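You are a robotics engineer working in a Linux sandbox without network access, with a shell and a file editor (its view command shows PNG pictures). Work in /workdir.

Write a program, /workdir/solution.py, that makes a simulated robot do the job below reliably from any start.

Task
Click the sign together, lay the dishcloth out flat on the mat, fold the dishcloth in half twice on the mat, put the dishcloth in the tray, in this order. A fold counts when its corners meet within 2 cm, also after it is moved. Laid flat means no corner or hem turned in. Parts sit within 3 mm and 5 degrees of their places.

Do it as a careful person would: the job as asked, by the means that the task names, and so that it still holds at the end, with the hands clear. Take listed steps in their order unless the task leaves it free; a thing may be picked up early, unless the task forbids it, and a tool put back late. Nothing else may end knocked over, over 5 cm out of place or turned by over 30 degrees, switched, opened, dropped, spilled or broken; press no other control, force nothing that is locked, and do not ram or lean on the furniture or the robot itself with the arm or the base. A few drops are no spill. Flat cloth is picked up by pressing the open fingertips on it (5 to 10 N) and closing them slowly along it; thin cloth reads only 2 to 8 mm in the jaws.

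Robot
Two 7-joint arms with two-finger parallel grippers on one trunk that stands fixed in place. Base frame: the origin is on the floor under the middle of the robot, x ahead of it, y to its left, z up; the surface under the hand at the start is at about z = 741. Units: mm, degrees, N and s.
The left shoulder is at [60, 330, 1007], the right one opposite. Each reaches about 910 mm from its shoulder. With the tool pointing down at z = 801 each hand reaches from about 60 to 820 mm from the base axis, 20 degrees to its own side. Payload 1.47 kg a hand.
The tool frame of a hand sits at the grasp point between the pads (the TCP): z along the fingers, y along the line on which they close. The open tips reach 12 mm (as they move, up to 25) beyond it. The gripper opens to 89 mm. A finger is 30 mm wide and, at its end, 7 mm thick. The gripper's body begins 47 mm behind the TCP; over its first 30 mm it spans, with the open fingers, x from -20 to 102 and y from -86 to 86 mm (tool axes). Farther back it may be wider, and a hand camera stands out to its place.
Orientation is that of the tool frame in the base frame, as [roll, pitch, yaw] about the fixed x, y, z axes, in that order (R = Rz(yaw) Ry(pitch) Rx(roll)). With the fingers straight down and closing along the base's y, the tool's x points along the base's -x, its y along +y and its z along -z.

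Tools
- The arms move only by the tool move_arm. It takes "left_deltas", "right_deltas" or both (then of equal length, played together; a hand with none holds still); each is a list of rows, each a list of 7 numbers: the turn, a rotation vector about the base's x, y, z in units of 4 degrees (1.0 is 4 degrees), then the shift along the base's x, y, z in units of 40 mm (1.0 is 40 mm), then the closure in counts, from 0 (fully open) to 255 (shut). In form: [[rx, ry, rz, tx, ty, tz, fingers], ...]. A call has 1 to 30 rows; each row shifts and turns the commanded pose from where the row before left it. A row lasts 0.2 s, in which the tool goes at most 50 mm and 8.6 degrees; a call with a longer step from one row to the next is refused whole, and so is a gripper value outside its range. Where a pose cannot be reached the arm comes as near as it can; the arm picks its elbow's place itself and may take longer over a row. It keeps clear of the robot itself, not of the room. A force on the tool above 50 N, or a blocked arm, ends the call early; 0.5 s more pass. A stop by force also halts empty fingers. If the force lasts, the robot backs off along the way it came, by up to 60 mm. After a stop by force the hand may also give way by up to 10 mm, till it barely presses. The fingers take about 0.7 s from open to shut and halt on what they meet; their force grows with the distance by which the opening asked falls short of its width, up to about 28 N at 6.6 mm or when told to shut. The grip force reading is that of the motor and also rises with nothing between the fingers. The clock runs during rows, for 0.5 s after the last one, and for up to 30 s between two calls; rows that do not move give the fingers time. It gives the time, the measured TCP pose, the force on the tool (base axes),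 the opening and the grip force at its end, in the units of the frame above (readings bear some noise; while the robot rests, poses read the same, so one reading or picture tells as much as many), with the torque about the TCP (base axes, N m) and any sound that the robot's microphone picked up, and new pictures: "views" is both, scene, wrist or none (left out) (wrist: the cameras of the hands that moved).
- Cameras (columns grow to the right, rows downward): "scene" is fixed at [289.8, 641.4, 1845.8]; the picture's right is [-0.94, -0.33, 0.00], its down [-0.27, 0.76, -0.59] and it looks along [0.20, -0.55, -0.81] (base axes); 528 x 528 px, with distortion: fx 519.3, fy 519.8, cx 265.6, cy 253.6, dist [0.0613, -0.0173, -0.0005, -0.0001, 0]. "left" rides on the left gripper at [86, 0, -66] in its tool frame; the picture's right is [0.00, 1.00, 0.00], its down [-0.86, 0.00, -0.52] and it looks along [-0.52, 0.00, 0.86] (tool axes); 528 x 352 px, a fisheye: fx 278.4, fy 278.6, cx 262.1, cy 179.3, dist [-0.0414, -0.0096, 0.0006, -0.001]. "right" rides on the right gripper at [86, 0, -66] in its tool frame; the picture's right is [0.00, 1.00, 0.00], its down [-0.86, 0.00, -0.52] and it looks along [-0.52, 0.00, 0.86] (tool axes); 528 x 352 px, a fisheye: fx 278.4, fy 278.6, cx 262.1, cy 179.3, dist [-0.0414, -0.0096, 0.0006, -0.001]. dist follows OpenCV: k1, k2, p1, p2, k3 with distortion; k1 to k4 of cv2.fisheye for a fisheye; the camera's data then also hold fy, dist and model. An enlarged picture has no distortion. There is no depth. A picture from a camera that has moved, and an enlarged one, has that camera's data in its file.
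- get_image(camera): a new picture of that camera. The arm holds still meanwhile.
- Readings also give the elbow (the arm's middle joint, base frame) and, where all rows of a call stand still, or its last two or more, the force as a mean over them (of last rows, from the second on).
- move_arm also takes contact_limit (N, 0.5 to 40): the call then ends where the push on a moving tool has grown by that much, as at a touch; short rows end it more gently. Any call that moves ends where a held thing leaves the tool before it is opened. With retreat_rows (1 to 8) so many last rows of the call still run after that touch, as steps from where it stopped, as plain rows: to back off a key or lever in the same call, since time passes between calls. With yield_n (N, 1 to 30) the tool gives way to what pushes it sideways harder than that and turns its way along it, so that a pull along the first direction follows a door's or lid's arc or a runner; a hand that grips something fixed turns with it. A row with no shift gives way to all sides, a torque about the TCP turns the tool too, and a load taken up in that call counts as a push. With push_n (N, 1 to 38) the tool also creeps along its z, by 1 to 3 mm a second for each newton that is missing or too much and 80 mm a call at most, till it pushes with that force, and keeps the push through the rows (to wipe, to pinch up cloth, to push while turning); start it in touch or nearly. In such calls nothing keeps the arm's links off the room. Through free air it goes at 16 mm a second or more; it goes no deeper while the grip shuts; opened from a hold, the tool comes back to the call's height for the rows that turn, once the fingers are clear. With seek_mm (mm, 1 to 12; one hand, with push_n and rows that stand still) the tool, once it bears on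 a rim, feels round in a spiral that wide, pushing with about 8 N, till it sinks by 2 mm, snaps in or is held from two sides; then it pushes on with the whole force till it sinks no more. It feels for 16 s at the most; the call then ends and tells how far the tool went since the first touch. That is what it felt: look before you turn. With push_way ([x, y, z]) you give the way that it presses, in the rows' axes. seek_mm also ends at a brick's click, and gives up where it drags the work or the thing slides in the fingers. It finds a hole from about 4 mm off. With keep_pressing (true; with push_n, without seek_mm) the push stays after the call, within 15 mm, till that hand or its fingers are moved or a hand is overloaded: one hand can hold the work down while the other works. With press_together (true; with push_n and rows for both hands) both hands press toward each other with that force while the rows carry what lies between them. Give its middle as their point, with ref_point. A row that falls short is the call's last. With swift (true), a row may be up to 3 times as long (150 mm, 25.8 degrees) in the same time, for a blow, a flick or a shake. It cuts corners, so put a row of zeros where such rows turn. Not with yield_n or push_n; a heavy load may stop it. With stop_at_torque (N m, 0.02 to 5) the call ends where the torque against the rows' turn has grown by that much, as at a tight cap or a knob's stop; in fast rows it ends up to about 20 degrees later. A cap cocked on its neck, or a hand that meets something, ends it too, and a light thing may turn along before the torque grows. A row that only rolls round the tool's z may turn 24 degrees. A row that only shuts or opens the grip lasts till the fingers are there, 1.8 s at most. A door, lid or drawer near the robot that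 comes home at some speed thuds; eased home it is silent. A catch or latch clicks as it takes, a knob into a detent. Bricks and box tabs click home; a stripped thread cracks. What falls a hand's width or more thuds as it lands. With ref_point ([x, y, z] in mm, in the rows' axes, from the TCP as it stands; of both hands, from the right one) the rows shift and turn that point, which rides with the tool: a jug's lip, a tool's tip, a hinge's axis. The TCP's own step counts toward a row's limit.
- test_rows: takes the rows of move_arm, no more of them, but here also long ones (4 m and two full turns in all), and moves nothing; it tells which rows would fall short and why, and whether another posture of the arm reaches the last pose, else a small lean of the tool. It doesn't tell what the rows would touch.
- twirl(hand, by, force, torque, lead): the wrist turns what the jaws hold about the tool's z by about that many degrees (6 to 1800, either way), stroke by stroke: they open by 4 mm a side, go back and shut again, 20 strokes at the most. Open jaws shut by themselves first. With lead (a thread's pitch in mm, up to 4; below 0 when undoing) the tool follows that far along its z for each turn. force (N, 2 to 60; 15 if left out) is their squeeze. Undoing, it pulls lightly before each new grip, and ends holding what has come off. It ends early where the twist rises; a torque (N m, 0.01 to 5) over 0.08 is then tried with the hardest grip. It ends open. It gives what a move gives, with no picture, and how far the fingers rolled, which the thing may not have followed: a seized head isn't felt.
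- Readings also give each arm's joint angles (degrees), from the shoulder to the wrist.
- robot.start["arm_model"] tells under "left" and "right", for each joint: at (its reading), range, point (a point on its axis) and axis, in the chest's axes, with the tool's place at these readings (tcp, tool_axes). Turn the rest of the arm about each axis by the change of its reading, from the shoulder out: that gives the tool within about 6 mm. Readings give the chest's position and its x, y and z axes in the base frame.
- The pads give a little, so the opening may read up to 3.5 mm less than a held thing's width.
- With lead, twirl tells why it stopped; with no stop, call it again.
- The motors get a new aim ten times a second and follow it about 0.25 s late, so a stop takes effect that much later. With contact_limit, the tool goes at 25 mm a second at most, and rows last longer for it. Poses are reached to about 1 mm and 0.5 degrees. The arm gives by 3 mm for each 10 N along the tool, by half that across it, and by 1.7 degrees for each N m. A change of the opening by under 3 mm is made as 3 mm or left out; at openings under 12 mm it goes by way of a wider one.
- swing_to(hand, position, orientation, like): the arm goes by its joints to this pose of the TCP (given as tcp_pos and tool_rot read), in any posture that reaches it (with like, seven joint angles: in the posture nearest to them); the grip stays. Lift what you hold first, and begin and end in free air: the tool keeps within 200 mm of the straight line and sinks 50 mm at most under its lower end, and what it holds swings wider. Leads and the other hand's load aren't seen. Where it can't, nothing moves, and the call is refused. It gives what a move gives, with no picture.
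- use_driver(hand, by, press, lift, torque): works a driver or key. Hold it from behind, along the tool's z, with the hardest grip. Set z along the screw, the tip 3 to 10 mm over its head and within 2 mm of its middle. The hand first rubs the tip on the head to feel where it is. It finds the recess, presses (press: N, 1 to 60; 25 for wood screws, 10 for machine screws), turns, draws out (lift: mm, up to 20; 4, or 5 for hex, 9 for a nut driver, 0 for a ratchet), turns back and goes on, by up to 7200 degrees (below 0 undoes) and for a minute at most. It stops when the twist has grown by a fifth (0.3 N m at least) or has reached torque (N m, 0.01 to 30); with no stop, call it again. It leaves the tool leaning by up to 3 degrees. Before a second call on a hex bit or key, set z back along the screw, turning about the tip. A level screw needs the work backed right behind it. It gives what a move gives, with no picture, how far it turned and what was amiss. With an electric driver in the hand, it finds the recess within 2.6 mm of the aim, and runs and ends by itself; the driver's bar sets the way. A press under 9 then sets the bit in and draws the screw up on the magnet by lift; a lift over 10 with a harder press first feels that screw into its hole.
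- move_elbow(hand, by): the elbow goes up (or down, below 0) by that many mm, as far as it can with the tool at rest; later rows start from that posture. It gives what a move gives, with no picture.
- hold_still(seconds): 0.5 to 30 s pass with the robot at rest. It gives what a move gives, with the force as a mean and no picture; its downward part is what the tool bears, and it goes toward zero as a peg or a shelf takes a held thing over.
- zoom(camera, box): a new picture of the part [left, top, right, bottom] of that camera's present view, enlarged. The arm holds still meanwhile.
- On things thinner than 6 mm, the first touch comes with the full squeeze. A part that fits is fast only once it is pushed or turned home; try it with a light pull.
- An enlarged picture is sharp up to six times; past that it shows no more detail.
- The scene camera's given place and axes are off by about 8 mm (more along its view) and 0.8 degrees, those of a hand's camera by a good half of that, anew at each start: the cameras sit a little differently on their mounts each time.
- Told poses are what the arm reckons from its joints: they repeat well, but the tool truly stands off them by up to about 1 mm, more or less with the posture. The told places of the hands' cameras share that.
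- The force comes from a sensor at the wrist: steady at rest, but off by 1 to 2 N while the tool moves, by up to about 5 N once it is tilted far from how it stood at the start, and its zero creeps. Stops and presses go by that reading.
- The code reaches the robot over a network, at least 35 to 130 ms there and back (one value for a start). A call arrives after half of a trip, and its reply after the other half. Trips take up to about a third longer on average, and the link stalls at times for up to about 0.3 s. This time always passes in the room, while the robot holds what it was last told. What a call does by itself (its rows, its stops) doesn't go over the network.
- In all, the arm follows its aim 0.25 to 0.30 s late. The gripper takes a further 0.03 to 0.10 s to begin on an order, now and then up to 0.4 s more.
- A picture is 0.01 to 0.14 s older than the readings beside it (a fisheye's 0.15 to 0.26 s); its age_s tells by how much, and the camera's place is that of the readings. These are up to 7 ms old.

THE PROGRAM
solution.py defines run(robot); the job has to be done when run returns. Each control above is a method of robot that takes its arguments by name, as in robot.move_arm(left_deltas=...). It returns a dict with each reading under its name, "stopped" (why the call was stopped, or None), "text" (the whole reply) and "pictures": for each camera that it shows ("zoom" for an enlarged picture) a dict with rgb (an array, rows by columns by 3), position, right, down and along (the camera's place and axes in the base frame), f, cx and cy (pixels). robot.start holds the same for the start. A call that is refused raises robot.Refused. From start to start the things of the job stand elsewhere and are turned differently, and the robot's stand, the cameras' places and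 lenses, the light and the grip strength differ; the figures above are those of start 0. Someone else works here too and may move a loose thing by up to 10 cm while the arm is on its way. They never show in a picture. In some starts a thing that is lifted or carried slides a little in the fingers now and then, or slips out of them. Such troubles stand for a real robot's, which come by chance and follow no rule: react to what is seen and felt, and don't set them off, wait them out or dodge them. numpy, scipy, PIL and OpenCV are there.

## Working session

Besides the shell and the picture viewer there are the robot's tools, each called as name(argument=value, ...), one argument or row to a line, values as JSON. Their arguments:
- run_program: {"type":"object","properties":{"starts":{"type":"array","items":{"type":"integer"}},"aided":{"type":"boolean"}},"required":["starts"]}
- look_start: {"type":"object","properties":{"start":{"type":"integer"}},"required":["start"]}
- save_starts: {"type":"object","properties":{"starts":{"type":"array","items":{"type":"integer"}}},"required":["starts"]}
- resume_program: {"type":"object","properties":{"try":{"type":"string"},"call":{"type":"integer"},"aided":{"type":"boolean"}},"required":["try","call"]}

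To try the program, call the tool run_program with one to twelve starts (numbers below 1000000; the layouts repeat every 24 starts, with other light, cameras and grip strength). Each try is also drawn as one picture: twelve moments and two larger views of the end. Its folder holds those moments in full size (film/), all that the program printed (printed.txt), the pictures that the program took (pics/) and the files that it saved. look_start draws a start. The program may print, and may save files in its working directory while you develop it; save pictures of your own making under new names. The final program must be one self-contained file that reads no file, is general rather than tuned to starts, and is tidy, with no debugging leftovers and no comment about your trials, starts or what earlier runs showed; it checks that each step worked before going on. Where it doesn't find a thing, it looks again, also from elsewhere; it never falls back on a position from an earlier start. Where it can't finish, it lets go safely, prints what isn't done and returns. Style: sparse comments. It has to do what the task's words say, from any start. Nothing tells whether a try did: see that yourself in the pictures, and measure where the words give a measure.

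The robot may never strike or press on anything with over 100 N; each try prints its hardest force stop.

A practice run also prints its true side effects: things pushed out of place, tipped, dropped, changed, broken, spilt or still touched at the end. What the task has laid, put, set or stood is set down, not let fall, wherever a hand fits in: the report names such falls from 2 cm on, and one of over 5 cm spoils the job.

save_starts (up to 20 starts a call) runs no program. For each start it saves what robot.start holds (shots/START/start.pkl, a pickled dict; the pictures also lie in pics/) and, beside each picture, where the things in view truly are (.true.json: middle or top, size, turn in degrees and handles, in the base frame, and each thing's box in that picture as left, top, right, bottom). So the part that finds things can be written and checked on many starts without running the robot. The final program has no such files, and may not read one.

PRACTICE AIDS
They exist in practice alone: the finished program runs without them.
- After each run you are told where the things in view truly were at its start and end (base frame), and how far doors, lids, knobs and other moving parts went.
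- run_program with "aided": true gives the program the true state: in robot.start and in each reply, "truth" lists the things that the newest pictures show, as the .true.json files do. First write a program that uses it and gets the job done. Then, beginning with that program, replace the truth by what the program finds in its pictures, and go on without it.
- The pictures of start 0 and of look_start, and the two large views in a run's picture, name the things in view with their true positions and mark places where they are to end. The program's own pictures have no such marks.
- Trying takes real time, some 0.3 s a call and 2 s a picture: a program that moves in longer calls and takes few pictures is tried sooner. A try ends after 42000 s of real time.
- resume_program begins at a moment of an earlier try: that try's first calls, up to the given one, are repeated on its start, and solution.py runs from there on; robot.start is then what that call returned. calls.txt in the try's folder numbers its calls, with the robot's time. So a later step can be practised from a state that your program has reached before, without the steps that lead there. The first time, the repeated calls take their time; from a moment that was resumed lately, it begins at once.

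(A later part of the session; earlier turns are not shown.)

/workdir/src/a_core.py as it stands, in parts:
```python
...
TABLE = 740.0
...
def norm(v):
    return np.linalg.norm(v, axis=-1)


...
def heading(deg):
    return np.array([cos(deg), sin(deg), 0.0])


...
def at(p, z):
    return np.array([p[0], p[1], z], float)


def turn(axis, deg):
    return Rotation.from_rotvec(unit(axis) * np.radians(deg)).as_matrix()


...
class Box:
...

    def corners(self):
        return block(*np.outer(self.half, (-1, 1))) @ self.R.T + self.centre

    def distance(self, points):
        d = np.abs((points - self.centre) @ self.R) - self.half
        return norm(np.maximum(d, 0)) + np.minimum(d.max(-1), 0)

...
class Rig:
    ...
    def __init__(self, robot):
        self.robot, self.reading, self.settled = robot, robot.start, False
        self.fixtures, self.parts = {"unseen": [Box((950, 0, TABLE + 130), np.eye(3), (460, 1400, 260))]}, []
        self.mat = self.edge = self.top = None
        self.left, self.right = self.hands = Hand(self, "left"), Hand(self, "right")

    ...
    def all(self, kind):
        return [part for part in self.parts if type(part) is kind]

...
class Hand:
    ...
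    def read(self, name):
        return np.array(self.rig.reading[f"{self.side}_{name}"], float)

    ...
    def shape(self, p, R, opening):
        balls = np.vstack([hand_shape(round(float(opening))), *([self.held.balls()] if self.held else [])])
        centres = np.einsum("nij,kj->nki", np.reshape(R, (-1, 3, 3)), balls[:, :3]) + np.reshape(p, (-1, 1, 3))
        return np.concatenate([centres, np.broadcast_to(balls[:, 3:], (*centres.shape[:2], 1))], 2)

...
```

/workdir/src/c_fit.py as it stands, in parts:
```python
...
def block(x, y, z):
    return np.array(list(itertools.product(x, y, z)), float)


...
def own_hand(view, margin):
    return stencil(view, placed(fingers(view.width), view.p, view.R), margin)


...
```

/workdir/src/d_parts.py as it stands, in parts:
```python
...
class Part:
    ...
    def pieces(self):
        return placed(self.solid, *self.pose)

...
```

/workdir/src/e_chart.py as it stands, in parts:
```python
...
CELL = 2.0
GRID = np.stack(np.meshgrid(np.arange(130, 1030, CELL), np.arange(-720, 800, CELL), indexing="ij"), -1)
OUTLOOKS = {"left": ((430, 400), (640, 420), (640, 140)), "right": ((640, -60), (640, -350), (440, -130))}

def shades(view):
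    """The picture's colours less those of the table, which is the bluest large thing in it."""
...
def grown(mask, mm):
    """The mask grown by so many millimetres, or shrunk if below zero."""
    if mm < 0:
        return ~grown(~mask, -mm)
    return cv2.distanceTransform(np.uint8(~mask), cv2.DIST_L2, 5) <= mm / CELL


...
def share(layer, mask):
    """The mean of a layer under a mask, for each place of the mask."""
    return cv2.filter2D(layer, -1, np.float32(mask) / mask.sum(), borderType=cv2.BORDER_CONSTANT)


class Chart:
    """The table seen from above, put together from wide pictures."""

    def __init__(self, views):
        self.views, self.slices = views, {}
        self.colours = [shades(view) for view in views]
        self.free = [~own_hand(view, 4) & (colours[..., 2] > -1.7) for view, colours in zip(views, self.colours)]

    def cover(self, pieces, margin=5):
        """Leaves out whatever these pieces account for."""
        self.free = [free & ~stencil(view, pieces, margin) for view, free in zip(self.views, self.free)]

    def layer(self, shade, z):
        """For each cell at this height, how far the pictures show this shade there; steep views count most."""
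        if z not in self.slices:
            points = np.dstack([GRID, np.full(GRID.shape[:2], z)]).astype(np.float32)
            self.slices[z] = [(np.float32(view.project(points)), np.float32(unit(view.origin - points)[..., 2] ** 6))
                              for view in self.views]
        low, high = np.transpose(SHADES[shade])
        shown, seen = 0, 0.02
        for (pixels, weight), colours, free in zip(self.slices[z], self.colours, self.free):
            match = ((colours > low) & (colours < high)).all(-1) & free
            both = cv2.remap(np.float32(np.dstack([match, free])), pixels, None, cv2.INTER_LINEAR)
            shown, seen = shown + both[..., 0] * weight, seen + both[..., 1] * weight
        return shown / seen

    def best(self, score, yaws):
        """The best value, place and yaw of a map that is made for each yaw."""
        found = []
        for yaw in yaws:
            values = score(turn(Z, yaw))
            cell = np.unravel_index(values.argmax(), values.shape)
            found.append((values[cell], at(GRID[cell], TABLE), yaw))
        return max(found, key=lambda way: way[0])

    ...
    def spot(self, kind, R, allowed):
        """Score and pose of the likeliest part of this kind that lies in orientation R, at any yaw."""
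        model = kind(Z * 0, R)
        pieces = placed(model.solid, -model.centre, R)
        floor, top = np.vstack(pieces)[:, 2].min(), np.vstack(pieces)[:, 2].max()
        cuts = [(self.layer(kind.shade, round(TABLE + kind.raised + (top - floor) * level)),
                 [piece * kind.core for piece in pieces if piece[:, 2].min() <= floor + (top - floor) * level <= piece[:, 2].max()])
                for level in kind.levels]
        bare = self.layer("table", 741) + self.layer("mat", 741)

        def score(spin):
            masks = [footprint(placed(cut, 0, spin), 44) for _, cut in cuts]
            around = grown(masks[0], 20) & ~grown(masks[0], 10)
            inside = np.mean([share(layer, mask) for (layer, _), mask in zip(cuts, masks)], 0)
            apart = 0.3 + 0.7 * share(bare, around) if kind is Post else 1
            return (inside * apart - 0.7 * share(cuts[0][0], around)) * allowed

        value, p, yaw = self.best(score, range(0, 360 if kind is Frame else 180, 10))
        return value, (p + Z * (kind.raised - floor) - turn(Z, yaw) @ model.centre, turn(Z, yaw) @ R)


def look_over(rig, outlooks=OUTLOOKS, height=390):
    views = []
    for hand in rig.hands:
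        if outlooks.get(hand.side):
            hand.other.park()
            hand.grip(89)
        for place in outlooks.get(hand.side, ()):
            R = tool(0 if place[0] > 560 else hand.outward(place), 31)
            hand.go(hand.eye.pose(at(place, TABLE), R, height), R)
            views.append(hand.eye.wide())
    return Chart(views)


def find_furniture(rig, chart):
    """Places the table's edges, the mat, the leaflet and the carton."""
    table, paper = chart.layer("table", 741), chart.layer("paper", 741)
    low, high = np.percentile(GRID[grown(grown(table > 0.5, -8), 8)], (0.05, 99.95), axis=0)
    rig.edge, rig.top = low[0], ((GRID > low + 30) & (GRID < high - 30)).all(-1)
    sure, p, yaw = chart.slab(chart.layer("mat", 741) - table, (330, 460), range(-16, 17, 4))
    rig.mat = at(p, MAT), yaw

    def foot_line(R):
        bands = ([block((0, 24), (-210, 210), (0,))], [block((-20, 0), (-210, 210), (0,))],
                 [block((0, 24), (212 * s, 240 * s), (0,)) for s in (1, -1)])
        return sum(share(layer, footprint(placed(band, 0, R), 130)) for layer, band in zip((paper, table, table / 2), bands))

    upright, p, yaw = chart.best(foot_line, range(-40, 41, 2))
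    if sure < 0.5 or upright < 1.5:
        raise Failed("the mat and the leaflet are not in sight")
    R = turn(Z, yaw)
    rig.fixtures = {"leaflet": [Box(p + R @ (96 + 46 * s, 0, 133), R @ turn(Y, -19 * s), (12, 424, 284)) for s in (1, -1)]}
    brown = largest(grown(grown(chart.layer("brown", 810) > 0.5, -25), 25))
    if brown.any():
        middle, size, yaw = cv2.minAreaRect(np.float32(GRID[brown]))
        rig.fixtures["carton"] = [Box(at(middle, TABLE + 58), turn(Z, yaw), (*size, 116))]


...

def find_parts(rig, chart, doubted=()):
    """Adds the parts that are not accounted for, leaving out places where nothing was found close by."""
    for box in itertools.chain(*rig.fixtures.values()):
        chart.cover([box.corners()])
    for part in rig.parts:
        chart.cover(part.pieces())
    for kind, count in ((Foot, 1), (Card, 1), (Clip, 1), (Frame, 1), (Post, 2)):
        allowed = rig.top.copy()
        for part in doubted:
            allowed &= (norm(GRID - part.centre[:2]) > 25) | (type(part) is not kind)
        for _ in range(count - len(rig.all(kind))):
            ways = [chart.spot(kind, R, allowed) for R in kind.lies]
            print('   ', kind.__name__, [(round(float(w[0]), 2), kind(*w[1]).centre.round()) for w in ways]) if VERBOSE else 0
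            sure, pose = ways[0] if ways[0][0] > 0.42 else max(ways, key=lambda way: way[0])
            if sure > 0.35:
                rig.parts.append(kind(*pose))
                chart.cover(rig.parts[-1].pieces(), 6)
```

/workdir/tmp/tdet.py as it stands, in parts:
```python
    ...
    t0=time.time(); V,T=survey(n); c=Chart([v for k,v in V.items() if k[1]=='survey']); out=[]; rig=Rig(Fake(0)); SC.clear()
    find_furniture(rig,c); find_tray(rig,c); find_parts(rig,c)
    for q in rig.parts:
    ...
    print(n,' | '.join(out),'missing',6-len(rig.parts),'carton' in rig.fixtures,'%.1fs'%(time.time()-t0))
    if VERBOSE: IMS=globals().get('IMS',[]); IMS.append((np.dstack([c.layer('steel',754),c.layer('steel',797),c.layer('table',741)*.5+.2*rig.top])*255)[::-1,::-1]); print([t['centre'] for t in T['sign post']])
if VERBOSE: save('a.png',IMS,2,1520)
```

View /workdir/tmp/a.png

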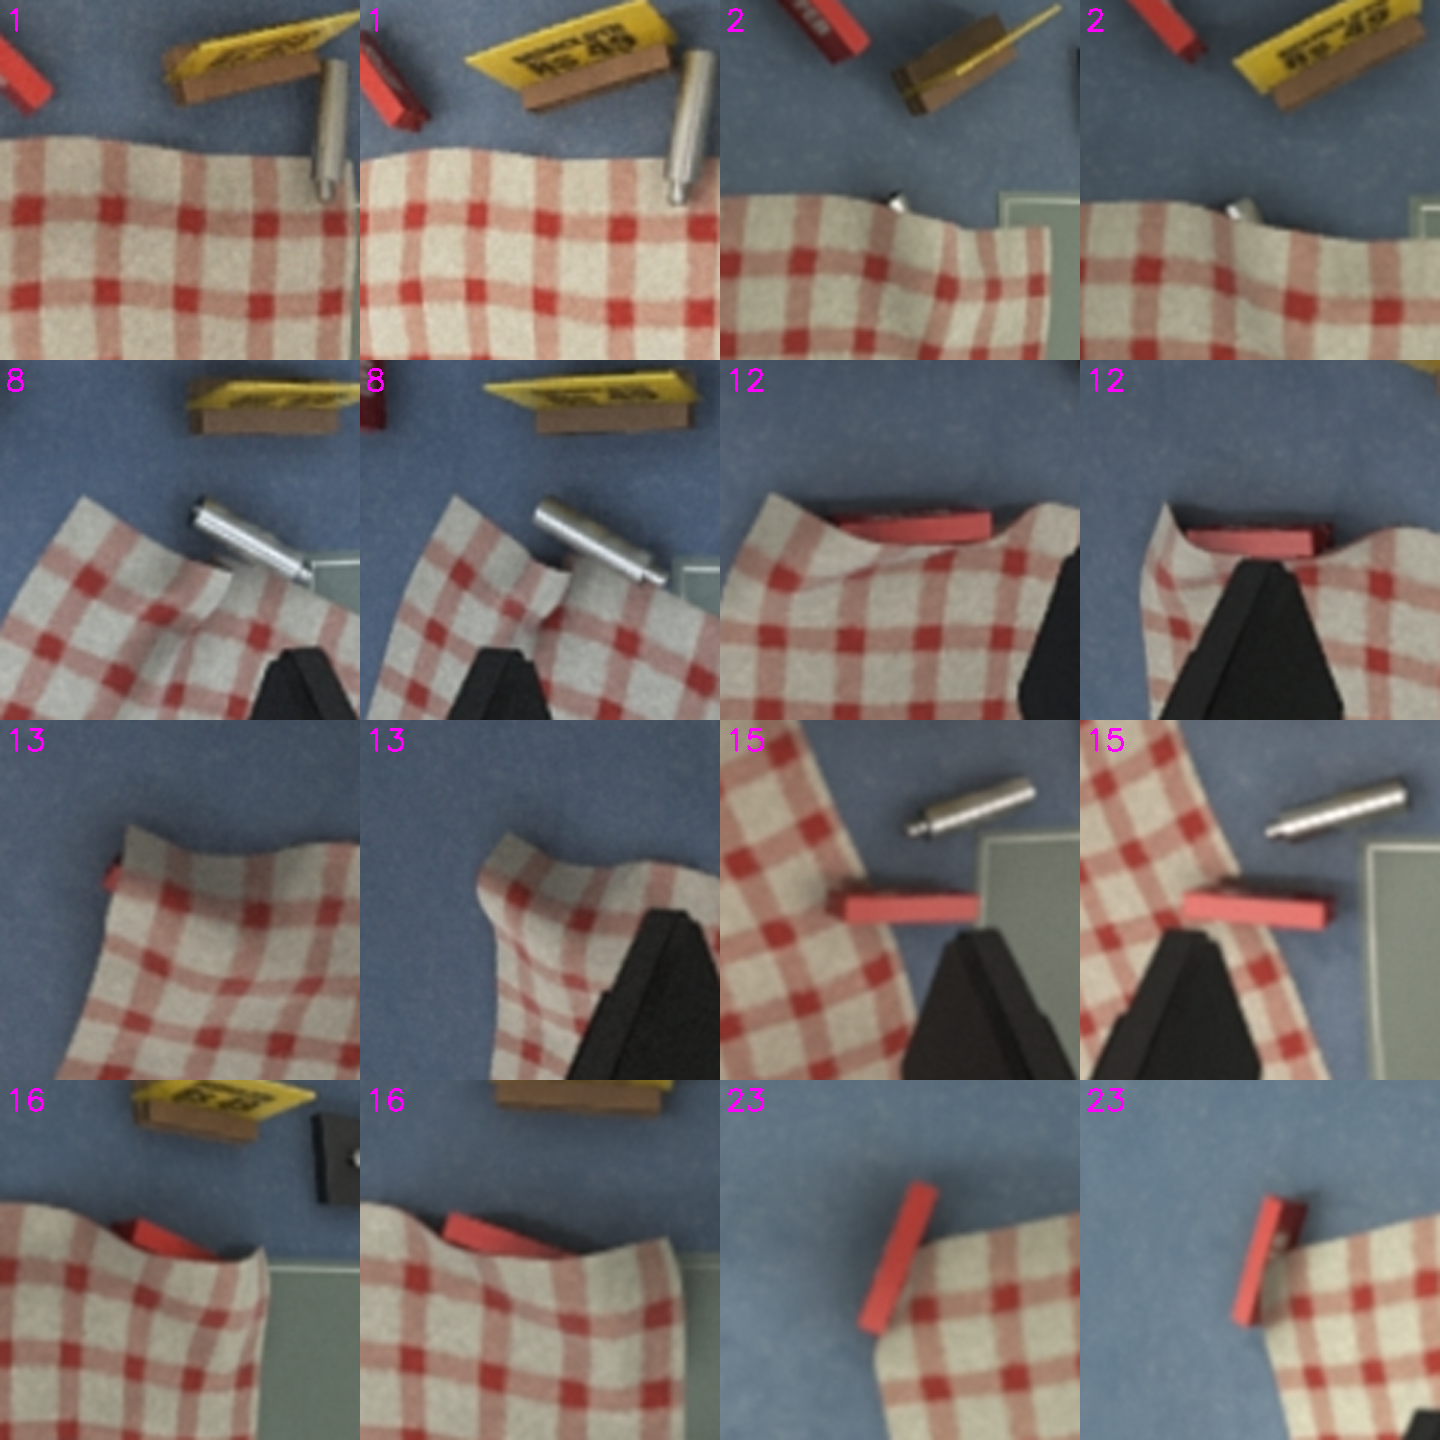

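```bash
cd /workdir && sed -i "s/IMS.append((np.dstack(\[c.layer('steel',754),c.layer('steel',797)/IMS.append((np.dstack([c.layer('steel',754),c.layer('black',756)/; s/print(\[t\['centre'\] for t in T\['sign post'\]\])/print([t['centre'] for t in T['sign post']+T['card frame']],T['mat'][0]['top'])/; s/    if VERBOSE: IMS=/    if VERBOSE: c=Chart(c.views); IMS=/" tmp/tdet.py; rm -f tmp/a.png; python3 tmp/tdet.py "(6,13,14,20)" v | grep -v "Foot\|Card\|Clip"
```

```text
    Frame [(0.73, array([276., 610., 768.])), (0.51, array([ 732., -200.,  750.]))]
    Post [(0.73, array([690.,  34., 749.])), (0.63, array([324.,  -4., 776.]))]
    Post [(0.59, array([298.,  76., 749.])), (0.63, array([324.,  -4., 776.]))]
6 foot 0.85 5/0 | card 0.85 7/2 | clip 0.79 4/2 | frame 0.73 915/41 !! | post 0.73 8/2 | post 0.59 402/78 !! missing 0 True 15.5s
[[732.0, 163.0, 749.0], [698.0, 32.0, 749.0], [730.0, -184.0, 768.0]] [440.0, 50.0, 741.0]
    Frame [(0.5, array([794., -58., 768.])), (0.54, array([ 726., -212.,  750.]))]
    Post [(0.79, array([ 600., -132.,  749.])), (0.84, array([600., -64., 776.]))]
    Post [(0.33, array([264., -74., 749.])), (0.86, array([600., -64., 776.]))]
13 foot 0.84 2/0 | card 0.80 2/6 | frame 0.50 167/22 !! | post 0.79 13/1 !! | post 0.84 2/0 missing 1 True 16.3s
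[[599.0, -66.0, 775.0], [591.0, -142.0, 749.0], [709.0, -202.0, 768.0]] [390.0, -50.0, 741.0]
    Frame [(0.58, array([ 758., -260.,  768.])), (0.56, array([ 770., -278.,  750.]))]
    Post [(0.8, array([726., -58., 749.])), (0.62, array([ 400., -306.,  776.]))]
    Post [(0.5, array([408., -24., 749.])), (0.62, array([ 400., -306.,  776.]))]
14 foot 0.85 3/0 | card 0.79 6/1 | clip 0.88 5/1 | frame 0.58 8/1 | post 0.80 5/4 | post 0.50 315/36 !! missing 0 True 16.3s
[[690.0, 205.0, 749.0], [721.0, -60.0, 749.0], [751.0, -263.0, 768.0]] [540.0, -50.0, 741.0]
    Frame [(0.6, array([ 692., -182.,  768.])), (0.5, array([ 684., -200.,  750.]))]
    Post [(0.81, array([666., -76., 749.])), (0.7, array([328., -12., 776.]))]
    Post [(0.52, array([304., -62., 749.])), (0.7, array([328., -12., 776.]))]
20 foot 0.83 4/0 | card 0.75 7/4 | clip 0.87 6/1 | frame 0.60 12/4 | post 0.81 6/3 | post 0.52 358/23 !! missing 0 True 15.6s
[[790.0, -135.0, 749.0], [662.0, -80.0, 749.0], [681.0, -186.0, 768.0]] [440.0, -50.0, 741.0]
```

View /workdir/tmp/a.png

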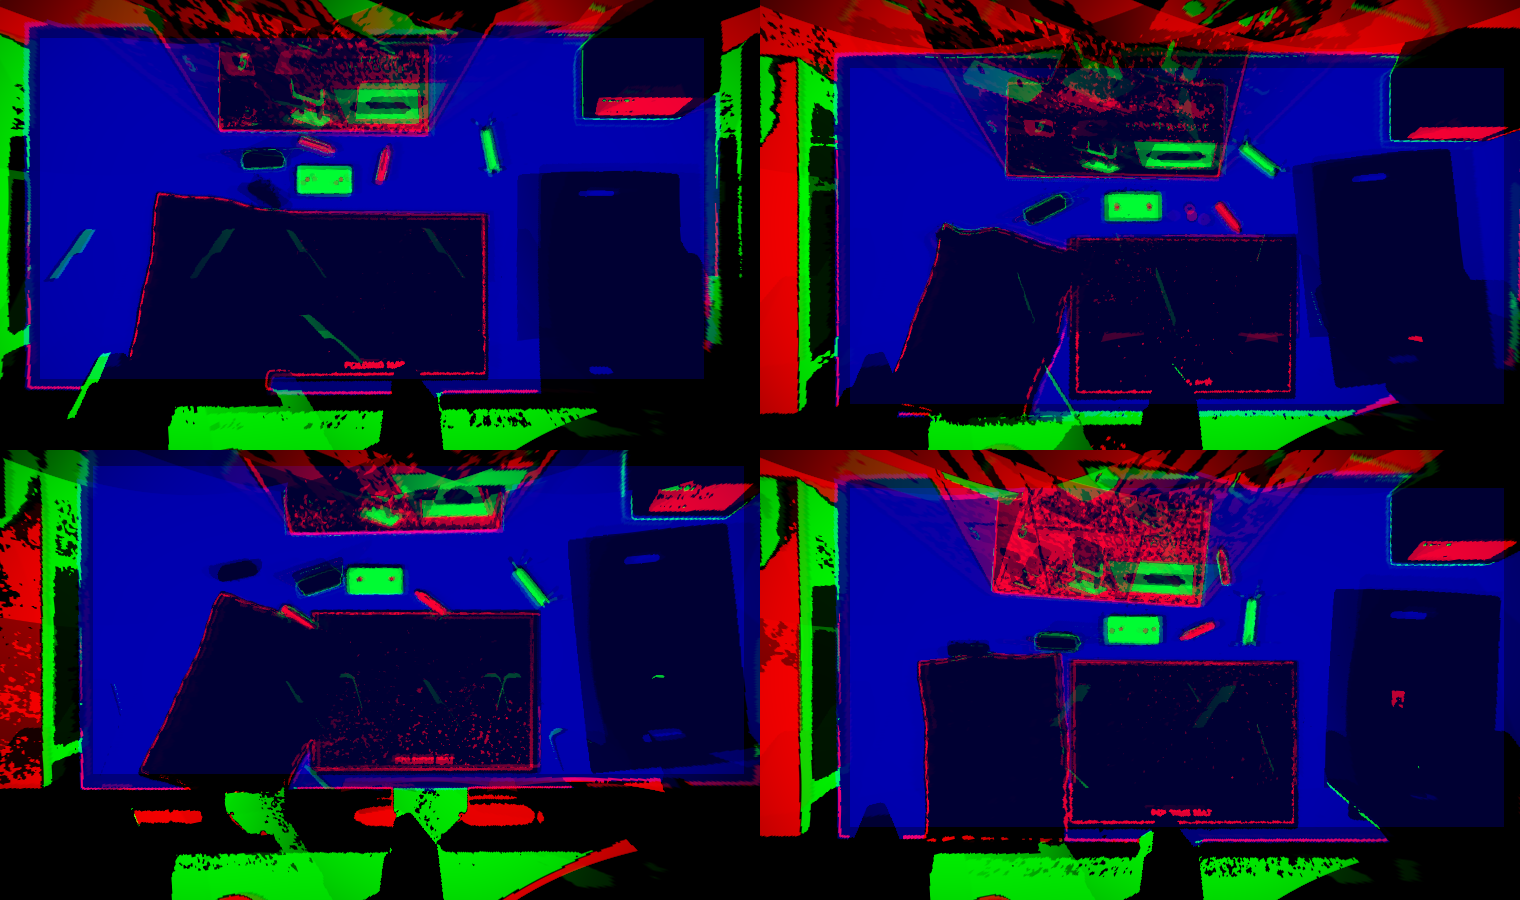

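```bash
cd /workdir && python3 - <<'E'
s=open('/workdir/src/e_chart.py').read()
s=s.replace('''GRID = np.stack(np.meshgrid(np.arange(130, 1030, CELL), np.arange(-720, 800, CELL), indexing="ij"), -1)
''','')
s=s.replace('''    def __init__(self, views):
        self.views, self.slices = views, {}
        self.colours = [shades(view) for view in views]
        self.free = [~own_hand(view, 4) & (colours[..., 2] > -1.7) for view, colours in zip(views, self.colours)]
''','''    def __init__(self, views, low=(130, -720), high=(1030, 800)):
        self.views, self.slices = views, {}
        self.grid = np.stack(np.meshgrid(*(np.arange(a, b, CELL) for a, b in zip(low[:2], high[:2])), indexing="ij"), -1)
        self.colours = [shades(view) for view in views]
        self.free = [~own_hand(view, 5 if view.mount.any() else 16) & (colours[..., 2] > -1.7)
                     for view, colours in zip(views, self.colours)]
''')
s=s.replace("np.dstack([GRID, np.full(GRID.shape[:2], z)])","np.dstack([self.grid, np.full(self.grid.shape[:2], z)])").replace("at(GRID[cell], TABLE)","at(self.grid[cell], TABLE)")
s=s.replace('''        bare = self.layer("table", 741) + self.layer("mat", 741)
''','''        cloth = self.layer("cloth", 741) * (kind is Post)
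''')
s=s.replace('''            apart = 0.3 + 0.7 * share(bare, around) if kind is Post else 1
            return (inside * apart - 0.7 * share(cuts[0][0], around)) * allowed
''','''            return (inside - share(0.7 * cuts[0][0] + 0.5 * cloth, around)) * allowed
''')
s=s.replace("    return Chart(views)\n","    return views\n")
s=s.replace('''    low, high = np.percentile(GRID[grown(grown(table > 0.5, -8), 8)], (0.05, 99.95), axis=0)
    rig.edge, rig.top = low[0], ((GRID > low + 30) & (GRID < high - 30)).all(-1)
''','''    rig.low, rig.high = np.percentile(chart.grid[grown(grown(table > 0.5, -8), 8)], (0.05, 99.95), axis=0)
''').replace("np.float32(GRID[brown])","np.float32(chart.grid[brown])")
old=s[s.index("def find_parts"):]
new='''def mask_known(rig, chart, sought=None):
    """Covers all that is known in the pictures and returns the cells in which a part could be."""
    lettering = Box(rig.mat[0] - heading(rig.mat[1]) * 141, turn(Z, rig.mat[1]), (16, 120, 1))
    for box in itertools.chain([lettering], *rig.fixtures.values()):
        chart.cover([box.lattice()], 4)
    for part in rig.parts:
        if part is not sought:
            chart.cover(part.pieces(), 2)
    allowed = ((chart.grid > rig.low + 25) & (chart.grid < rig.high - 25)).all(-1)
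    return allowed & (rig.fixtures["leaflet"][0].distance(np.dstack([chart.grid, np.full(allowed.shape, TABLE)])) > 4)


def find_parts(rig, views, doubted=()):
    """Adds the parts that are not accounted for, leaving out places where a closer look has shown nothing."""
    chart = Chart(views, rig.low, rig.high)
    free = mask_known(rig, chart)
    for kind, count in KIT:
        allowed = free.copy()
        for part in doubted:
            allowed &= (norm(chart.grid - part.centre[:2]) > 25) | (type(part) is not kind)
        for _ in range(count - len(rig.all(kind))):
            for R in kind.lies:
                sure, pose = chart.spot(kind, R, allowed)
                if sure > 0.38:
                    rig.parts.append(kind(*pose))
                    chart.cover(rig.parts[-1].pieces(), 6)
                    break
'''
s=s.replace(old,new).replace('OUTLOOKS = ','KIT = ((Foot, 1), (Card, 1), (Clip, 1), (Frame, 1), (Post, 2))\nOUTLOOKS = ')
open('/workdir/src/e_chart.py','w').write(s)
s=open('/workdir/src/a_core.py').read()
s=s.replace('''    def corners(self):
        return block(*np.outer(self.half, (-1, 1))) @ self.R.T + self.centre''','''    def lattice(self):
        return block(*np.outer(self.half, np.linspace(-1, 1, 7))) @ self.R.T + self.centre''').replace("self.mat = self.edge = self.top = None","self.mat = self.low = self.high = None")
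open('/workdir/src/a_core.py','w').write(s)
s=open('/workdir/tmp/tdet.py').read()
s=s.replace("find_parts(rig,c)","find_parts(rig,c.views)").replace("+.2*rig.top","").replace("d>12 or","d>20 or")
open('/workdir/tmp/tdet.py','w').write(s)
E
(python3 tmp/tdet.py "range(12)" > tmp/o1.txt & python3 tmp/tdet.py "range(12,24)" > tmp/o2.txt; wait; cat tmp/o1.txt tmp/o2.txt)
```

```text
0 foot 0.87 1/0 | card 0.90 3/3 | clip 0.89 2/2 | frame 0.72 2/4 | post 0.74 1/2 | post 0.71 17/4 missing 0 True 9.3s
1 foot 0.86 2/0 | card 0.82 3/4 | clip 0.86 2/4 | frame 0.69 1/5 | post 0.77 10/3 | post 0.56 701/67 !! missing 0 True 9.2s
2 foot 0.84 4/0 | card 0.84 4/2 | clip 0.86 4/2 | frame 0.53 2/8 | post 0.86 8/2 | post 0.77 359/90 !! missing 0 True 9.0s
3 foot 0.80 6/0 | card 0.93 4/2 | clip 0.93 4/0 | frame 0.67 6/6 | post 0.92 14/4 | post 0.87 5/5 missing 0 True 9.0s
4 foot 0.83 2/0 | card 0.88 2/2 | clip 0.88 4/4 | frame 0.65 8/2 | post 0.85 12/3 | post 0.69 10/5 missing 0 True 8.5s
5 foot 0.86 2/0 | card 0.83 4/3 | clip 0.83 2/5 | frame 0.59 1/2 | post 0.69 6/5 | post 0.68 10/4 missing 0 True 8.6s
6 foot 0.85 5/0 | card 0.85 7/2 | clip 0.79 4/2 | frame 0.51 8/1 | post 0.77 8/2 | post 0.57 8/8 missing 0 True 9.2s
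7 foot 0.68 1/0 | card 0.81 3/0 | clip 0.83 2/3 | frame 0.50 10/5 | post 0.76 11/2 | post 0.71 6/5 missing 0 True 9.3s
8 foot 0.85 4/0 | card 0.90 1/2 | clip 0.84 1/4 | frame 0.60 3/4 | post 0.90 9/0 | post 0.43 11/87 !! missing 0 True 8.9s
9 foot 0.86 2/0 | card 0.69 4/2 | clip 0.83 3/4 | frame 0.77 4/4 | post 0.88 5/4 | post 0.81 8/2 missing 0 True 8.7s
10 foot 0.81 3/0 | card 0.85 4/0 | clip 0.84 3/3 | frame 0.62 15/1 | post 0.66 7/1 | post 0.66 6/0 missing 0 True 9.0s
11 foot 0.86 7/0 | card 0.83 5/1 | clip 0.86 7/0 | frame 0.64 15/4 | post 0.87 15/1 | post 0.84 9/3 missing 0 True 9.0s
12 foot 0.82 3/10 | card 0.76 8/2 | clip 0.58 10/2 | frame 0.59 7/4 | post 0.78 1/3 | post 0.74 7/0 missing 0 True 9.3s
13 foot 0.84 2/0 | card 0.80 2/6 | frame 0.51 167/22 !! | post 0.84 13/1 | post 0.41 468/61 !! missing 1 True 9.7s
14 foot 0.85 3/0 | card 0.79 6/1 | clip 0.88 5/1 | frame 0.57 8/1 | post 0.85 5/4 | post 0.57 503/36 !! missing 0 True 8.3s
15 foot 0.86 4/0 | card 0.76 3/3 | clip 0.85 2/2 | frame 0.51 12/3 | post 0.78 6/1 | post 0.61 3/6 missing 0 True 9.1s
16 foot 0.90 6/0 | card 0.85 9/3 | clip 0.53 18/9 | frame 0.75 6/1 | post 0.82 13/1 | post 0.76 9/5 missing 0 True 9.1s
17 foot 0.87 3/0 | card 0.87 7/0 | clip 0.91 4/0 | frame 0.75 6/2 | post 0.78 5/2 | post 0.78 14/2 missing 0 True 8.7s
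18 foot 0.80 4/0 | card 0.72 1/2 | clip 0.88 3/5 | frame 0.61 17/2 | post 0.77 13/1 | post 0.72 504/81 !! missing 0 True 8.8s
19 foot 0.86 8/0 | card 0.88 10/3 | clip 0.86 11/3 | frame 0.78 5/5 | post 0.89 8/4 | post 0.65 8/5 missing 0 True 9.2s
20 foot 0.83 4/0 | card 0.75 7/4 | clip 0.87 6/1 | frame 0.60 12/4 | post 0.86 6/3 | post 0.51 12/1 missing 0 True 9.0s
21 foot 0.85 1/0 | card 0.84 1/4 | clip 0.87 6/2 | frame 0.54 12/8 | post 0.85 2/87 !! | post 0.81 11/2 missing 0 True 9.6s
22 foot 0.86 5/0 | card 0.87 3/2 | clip 0.88 3/3 | frame 0.56 15/0 | post 0.89 14/3 | post 0.83 19/1 missing 0 True 9.0s
23 foot 0.84 5/0 | card 0.75 3/1 | clip 0.80 2/1 | frame 0.55 10/2 | post 0.75 11/2 | post 0.75 4/1 missing 0 True 8.6s
```

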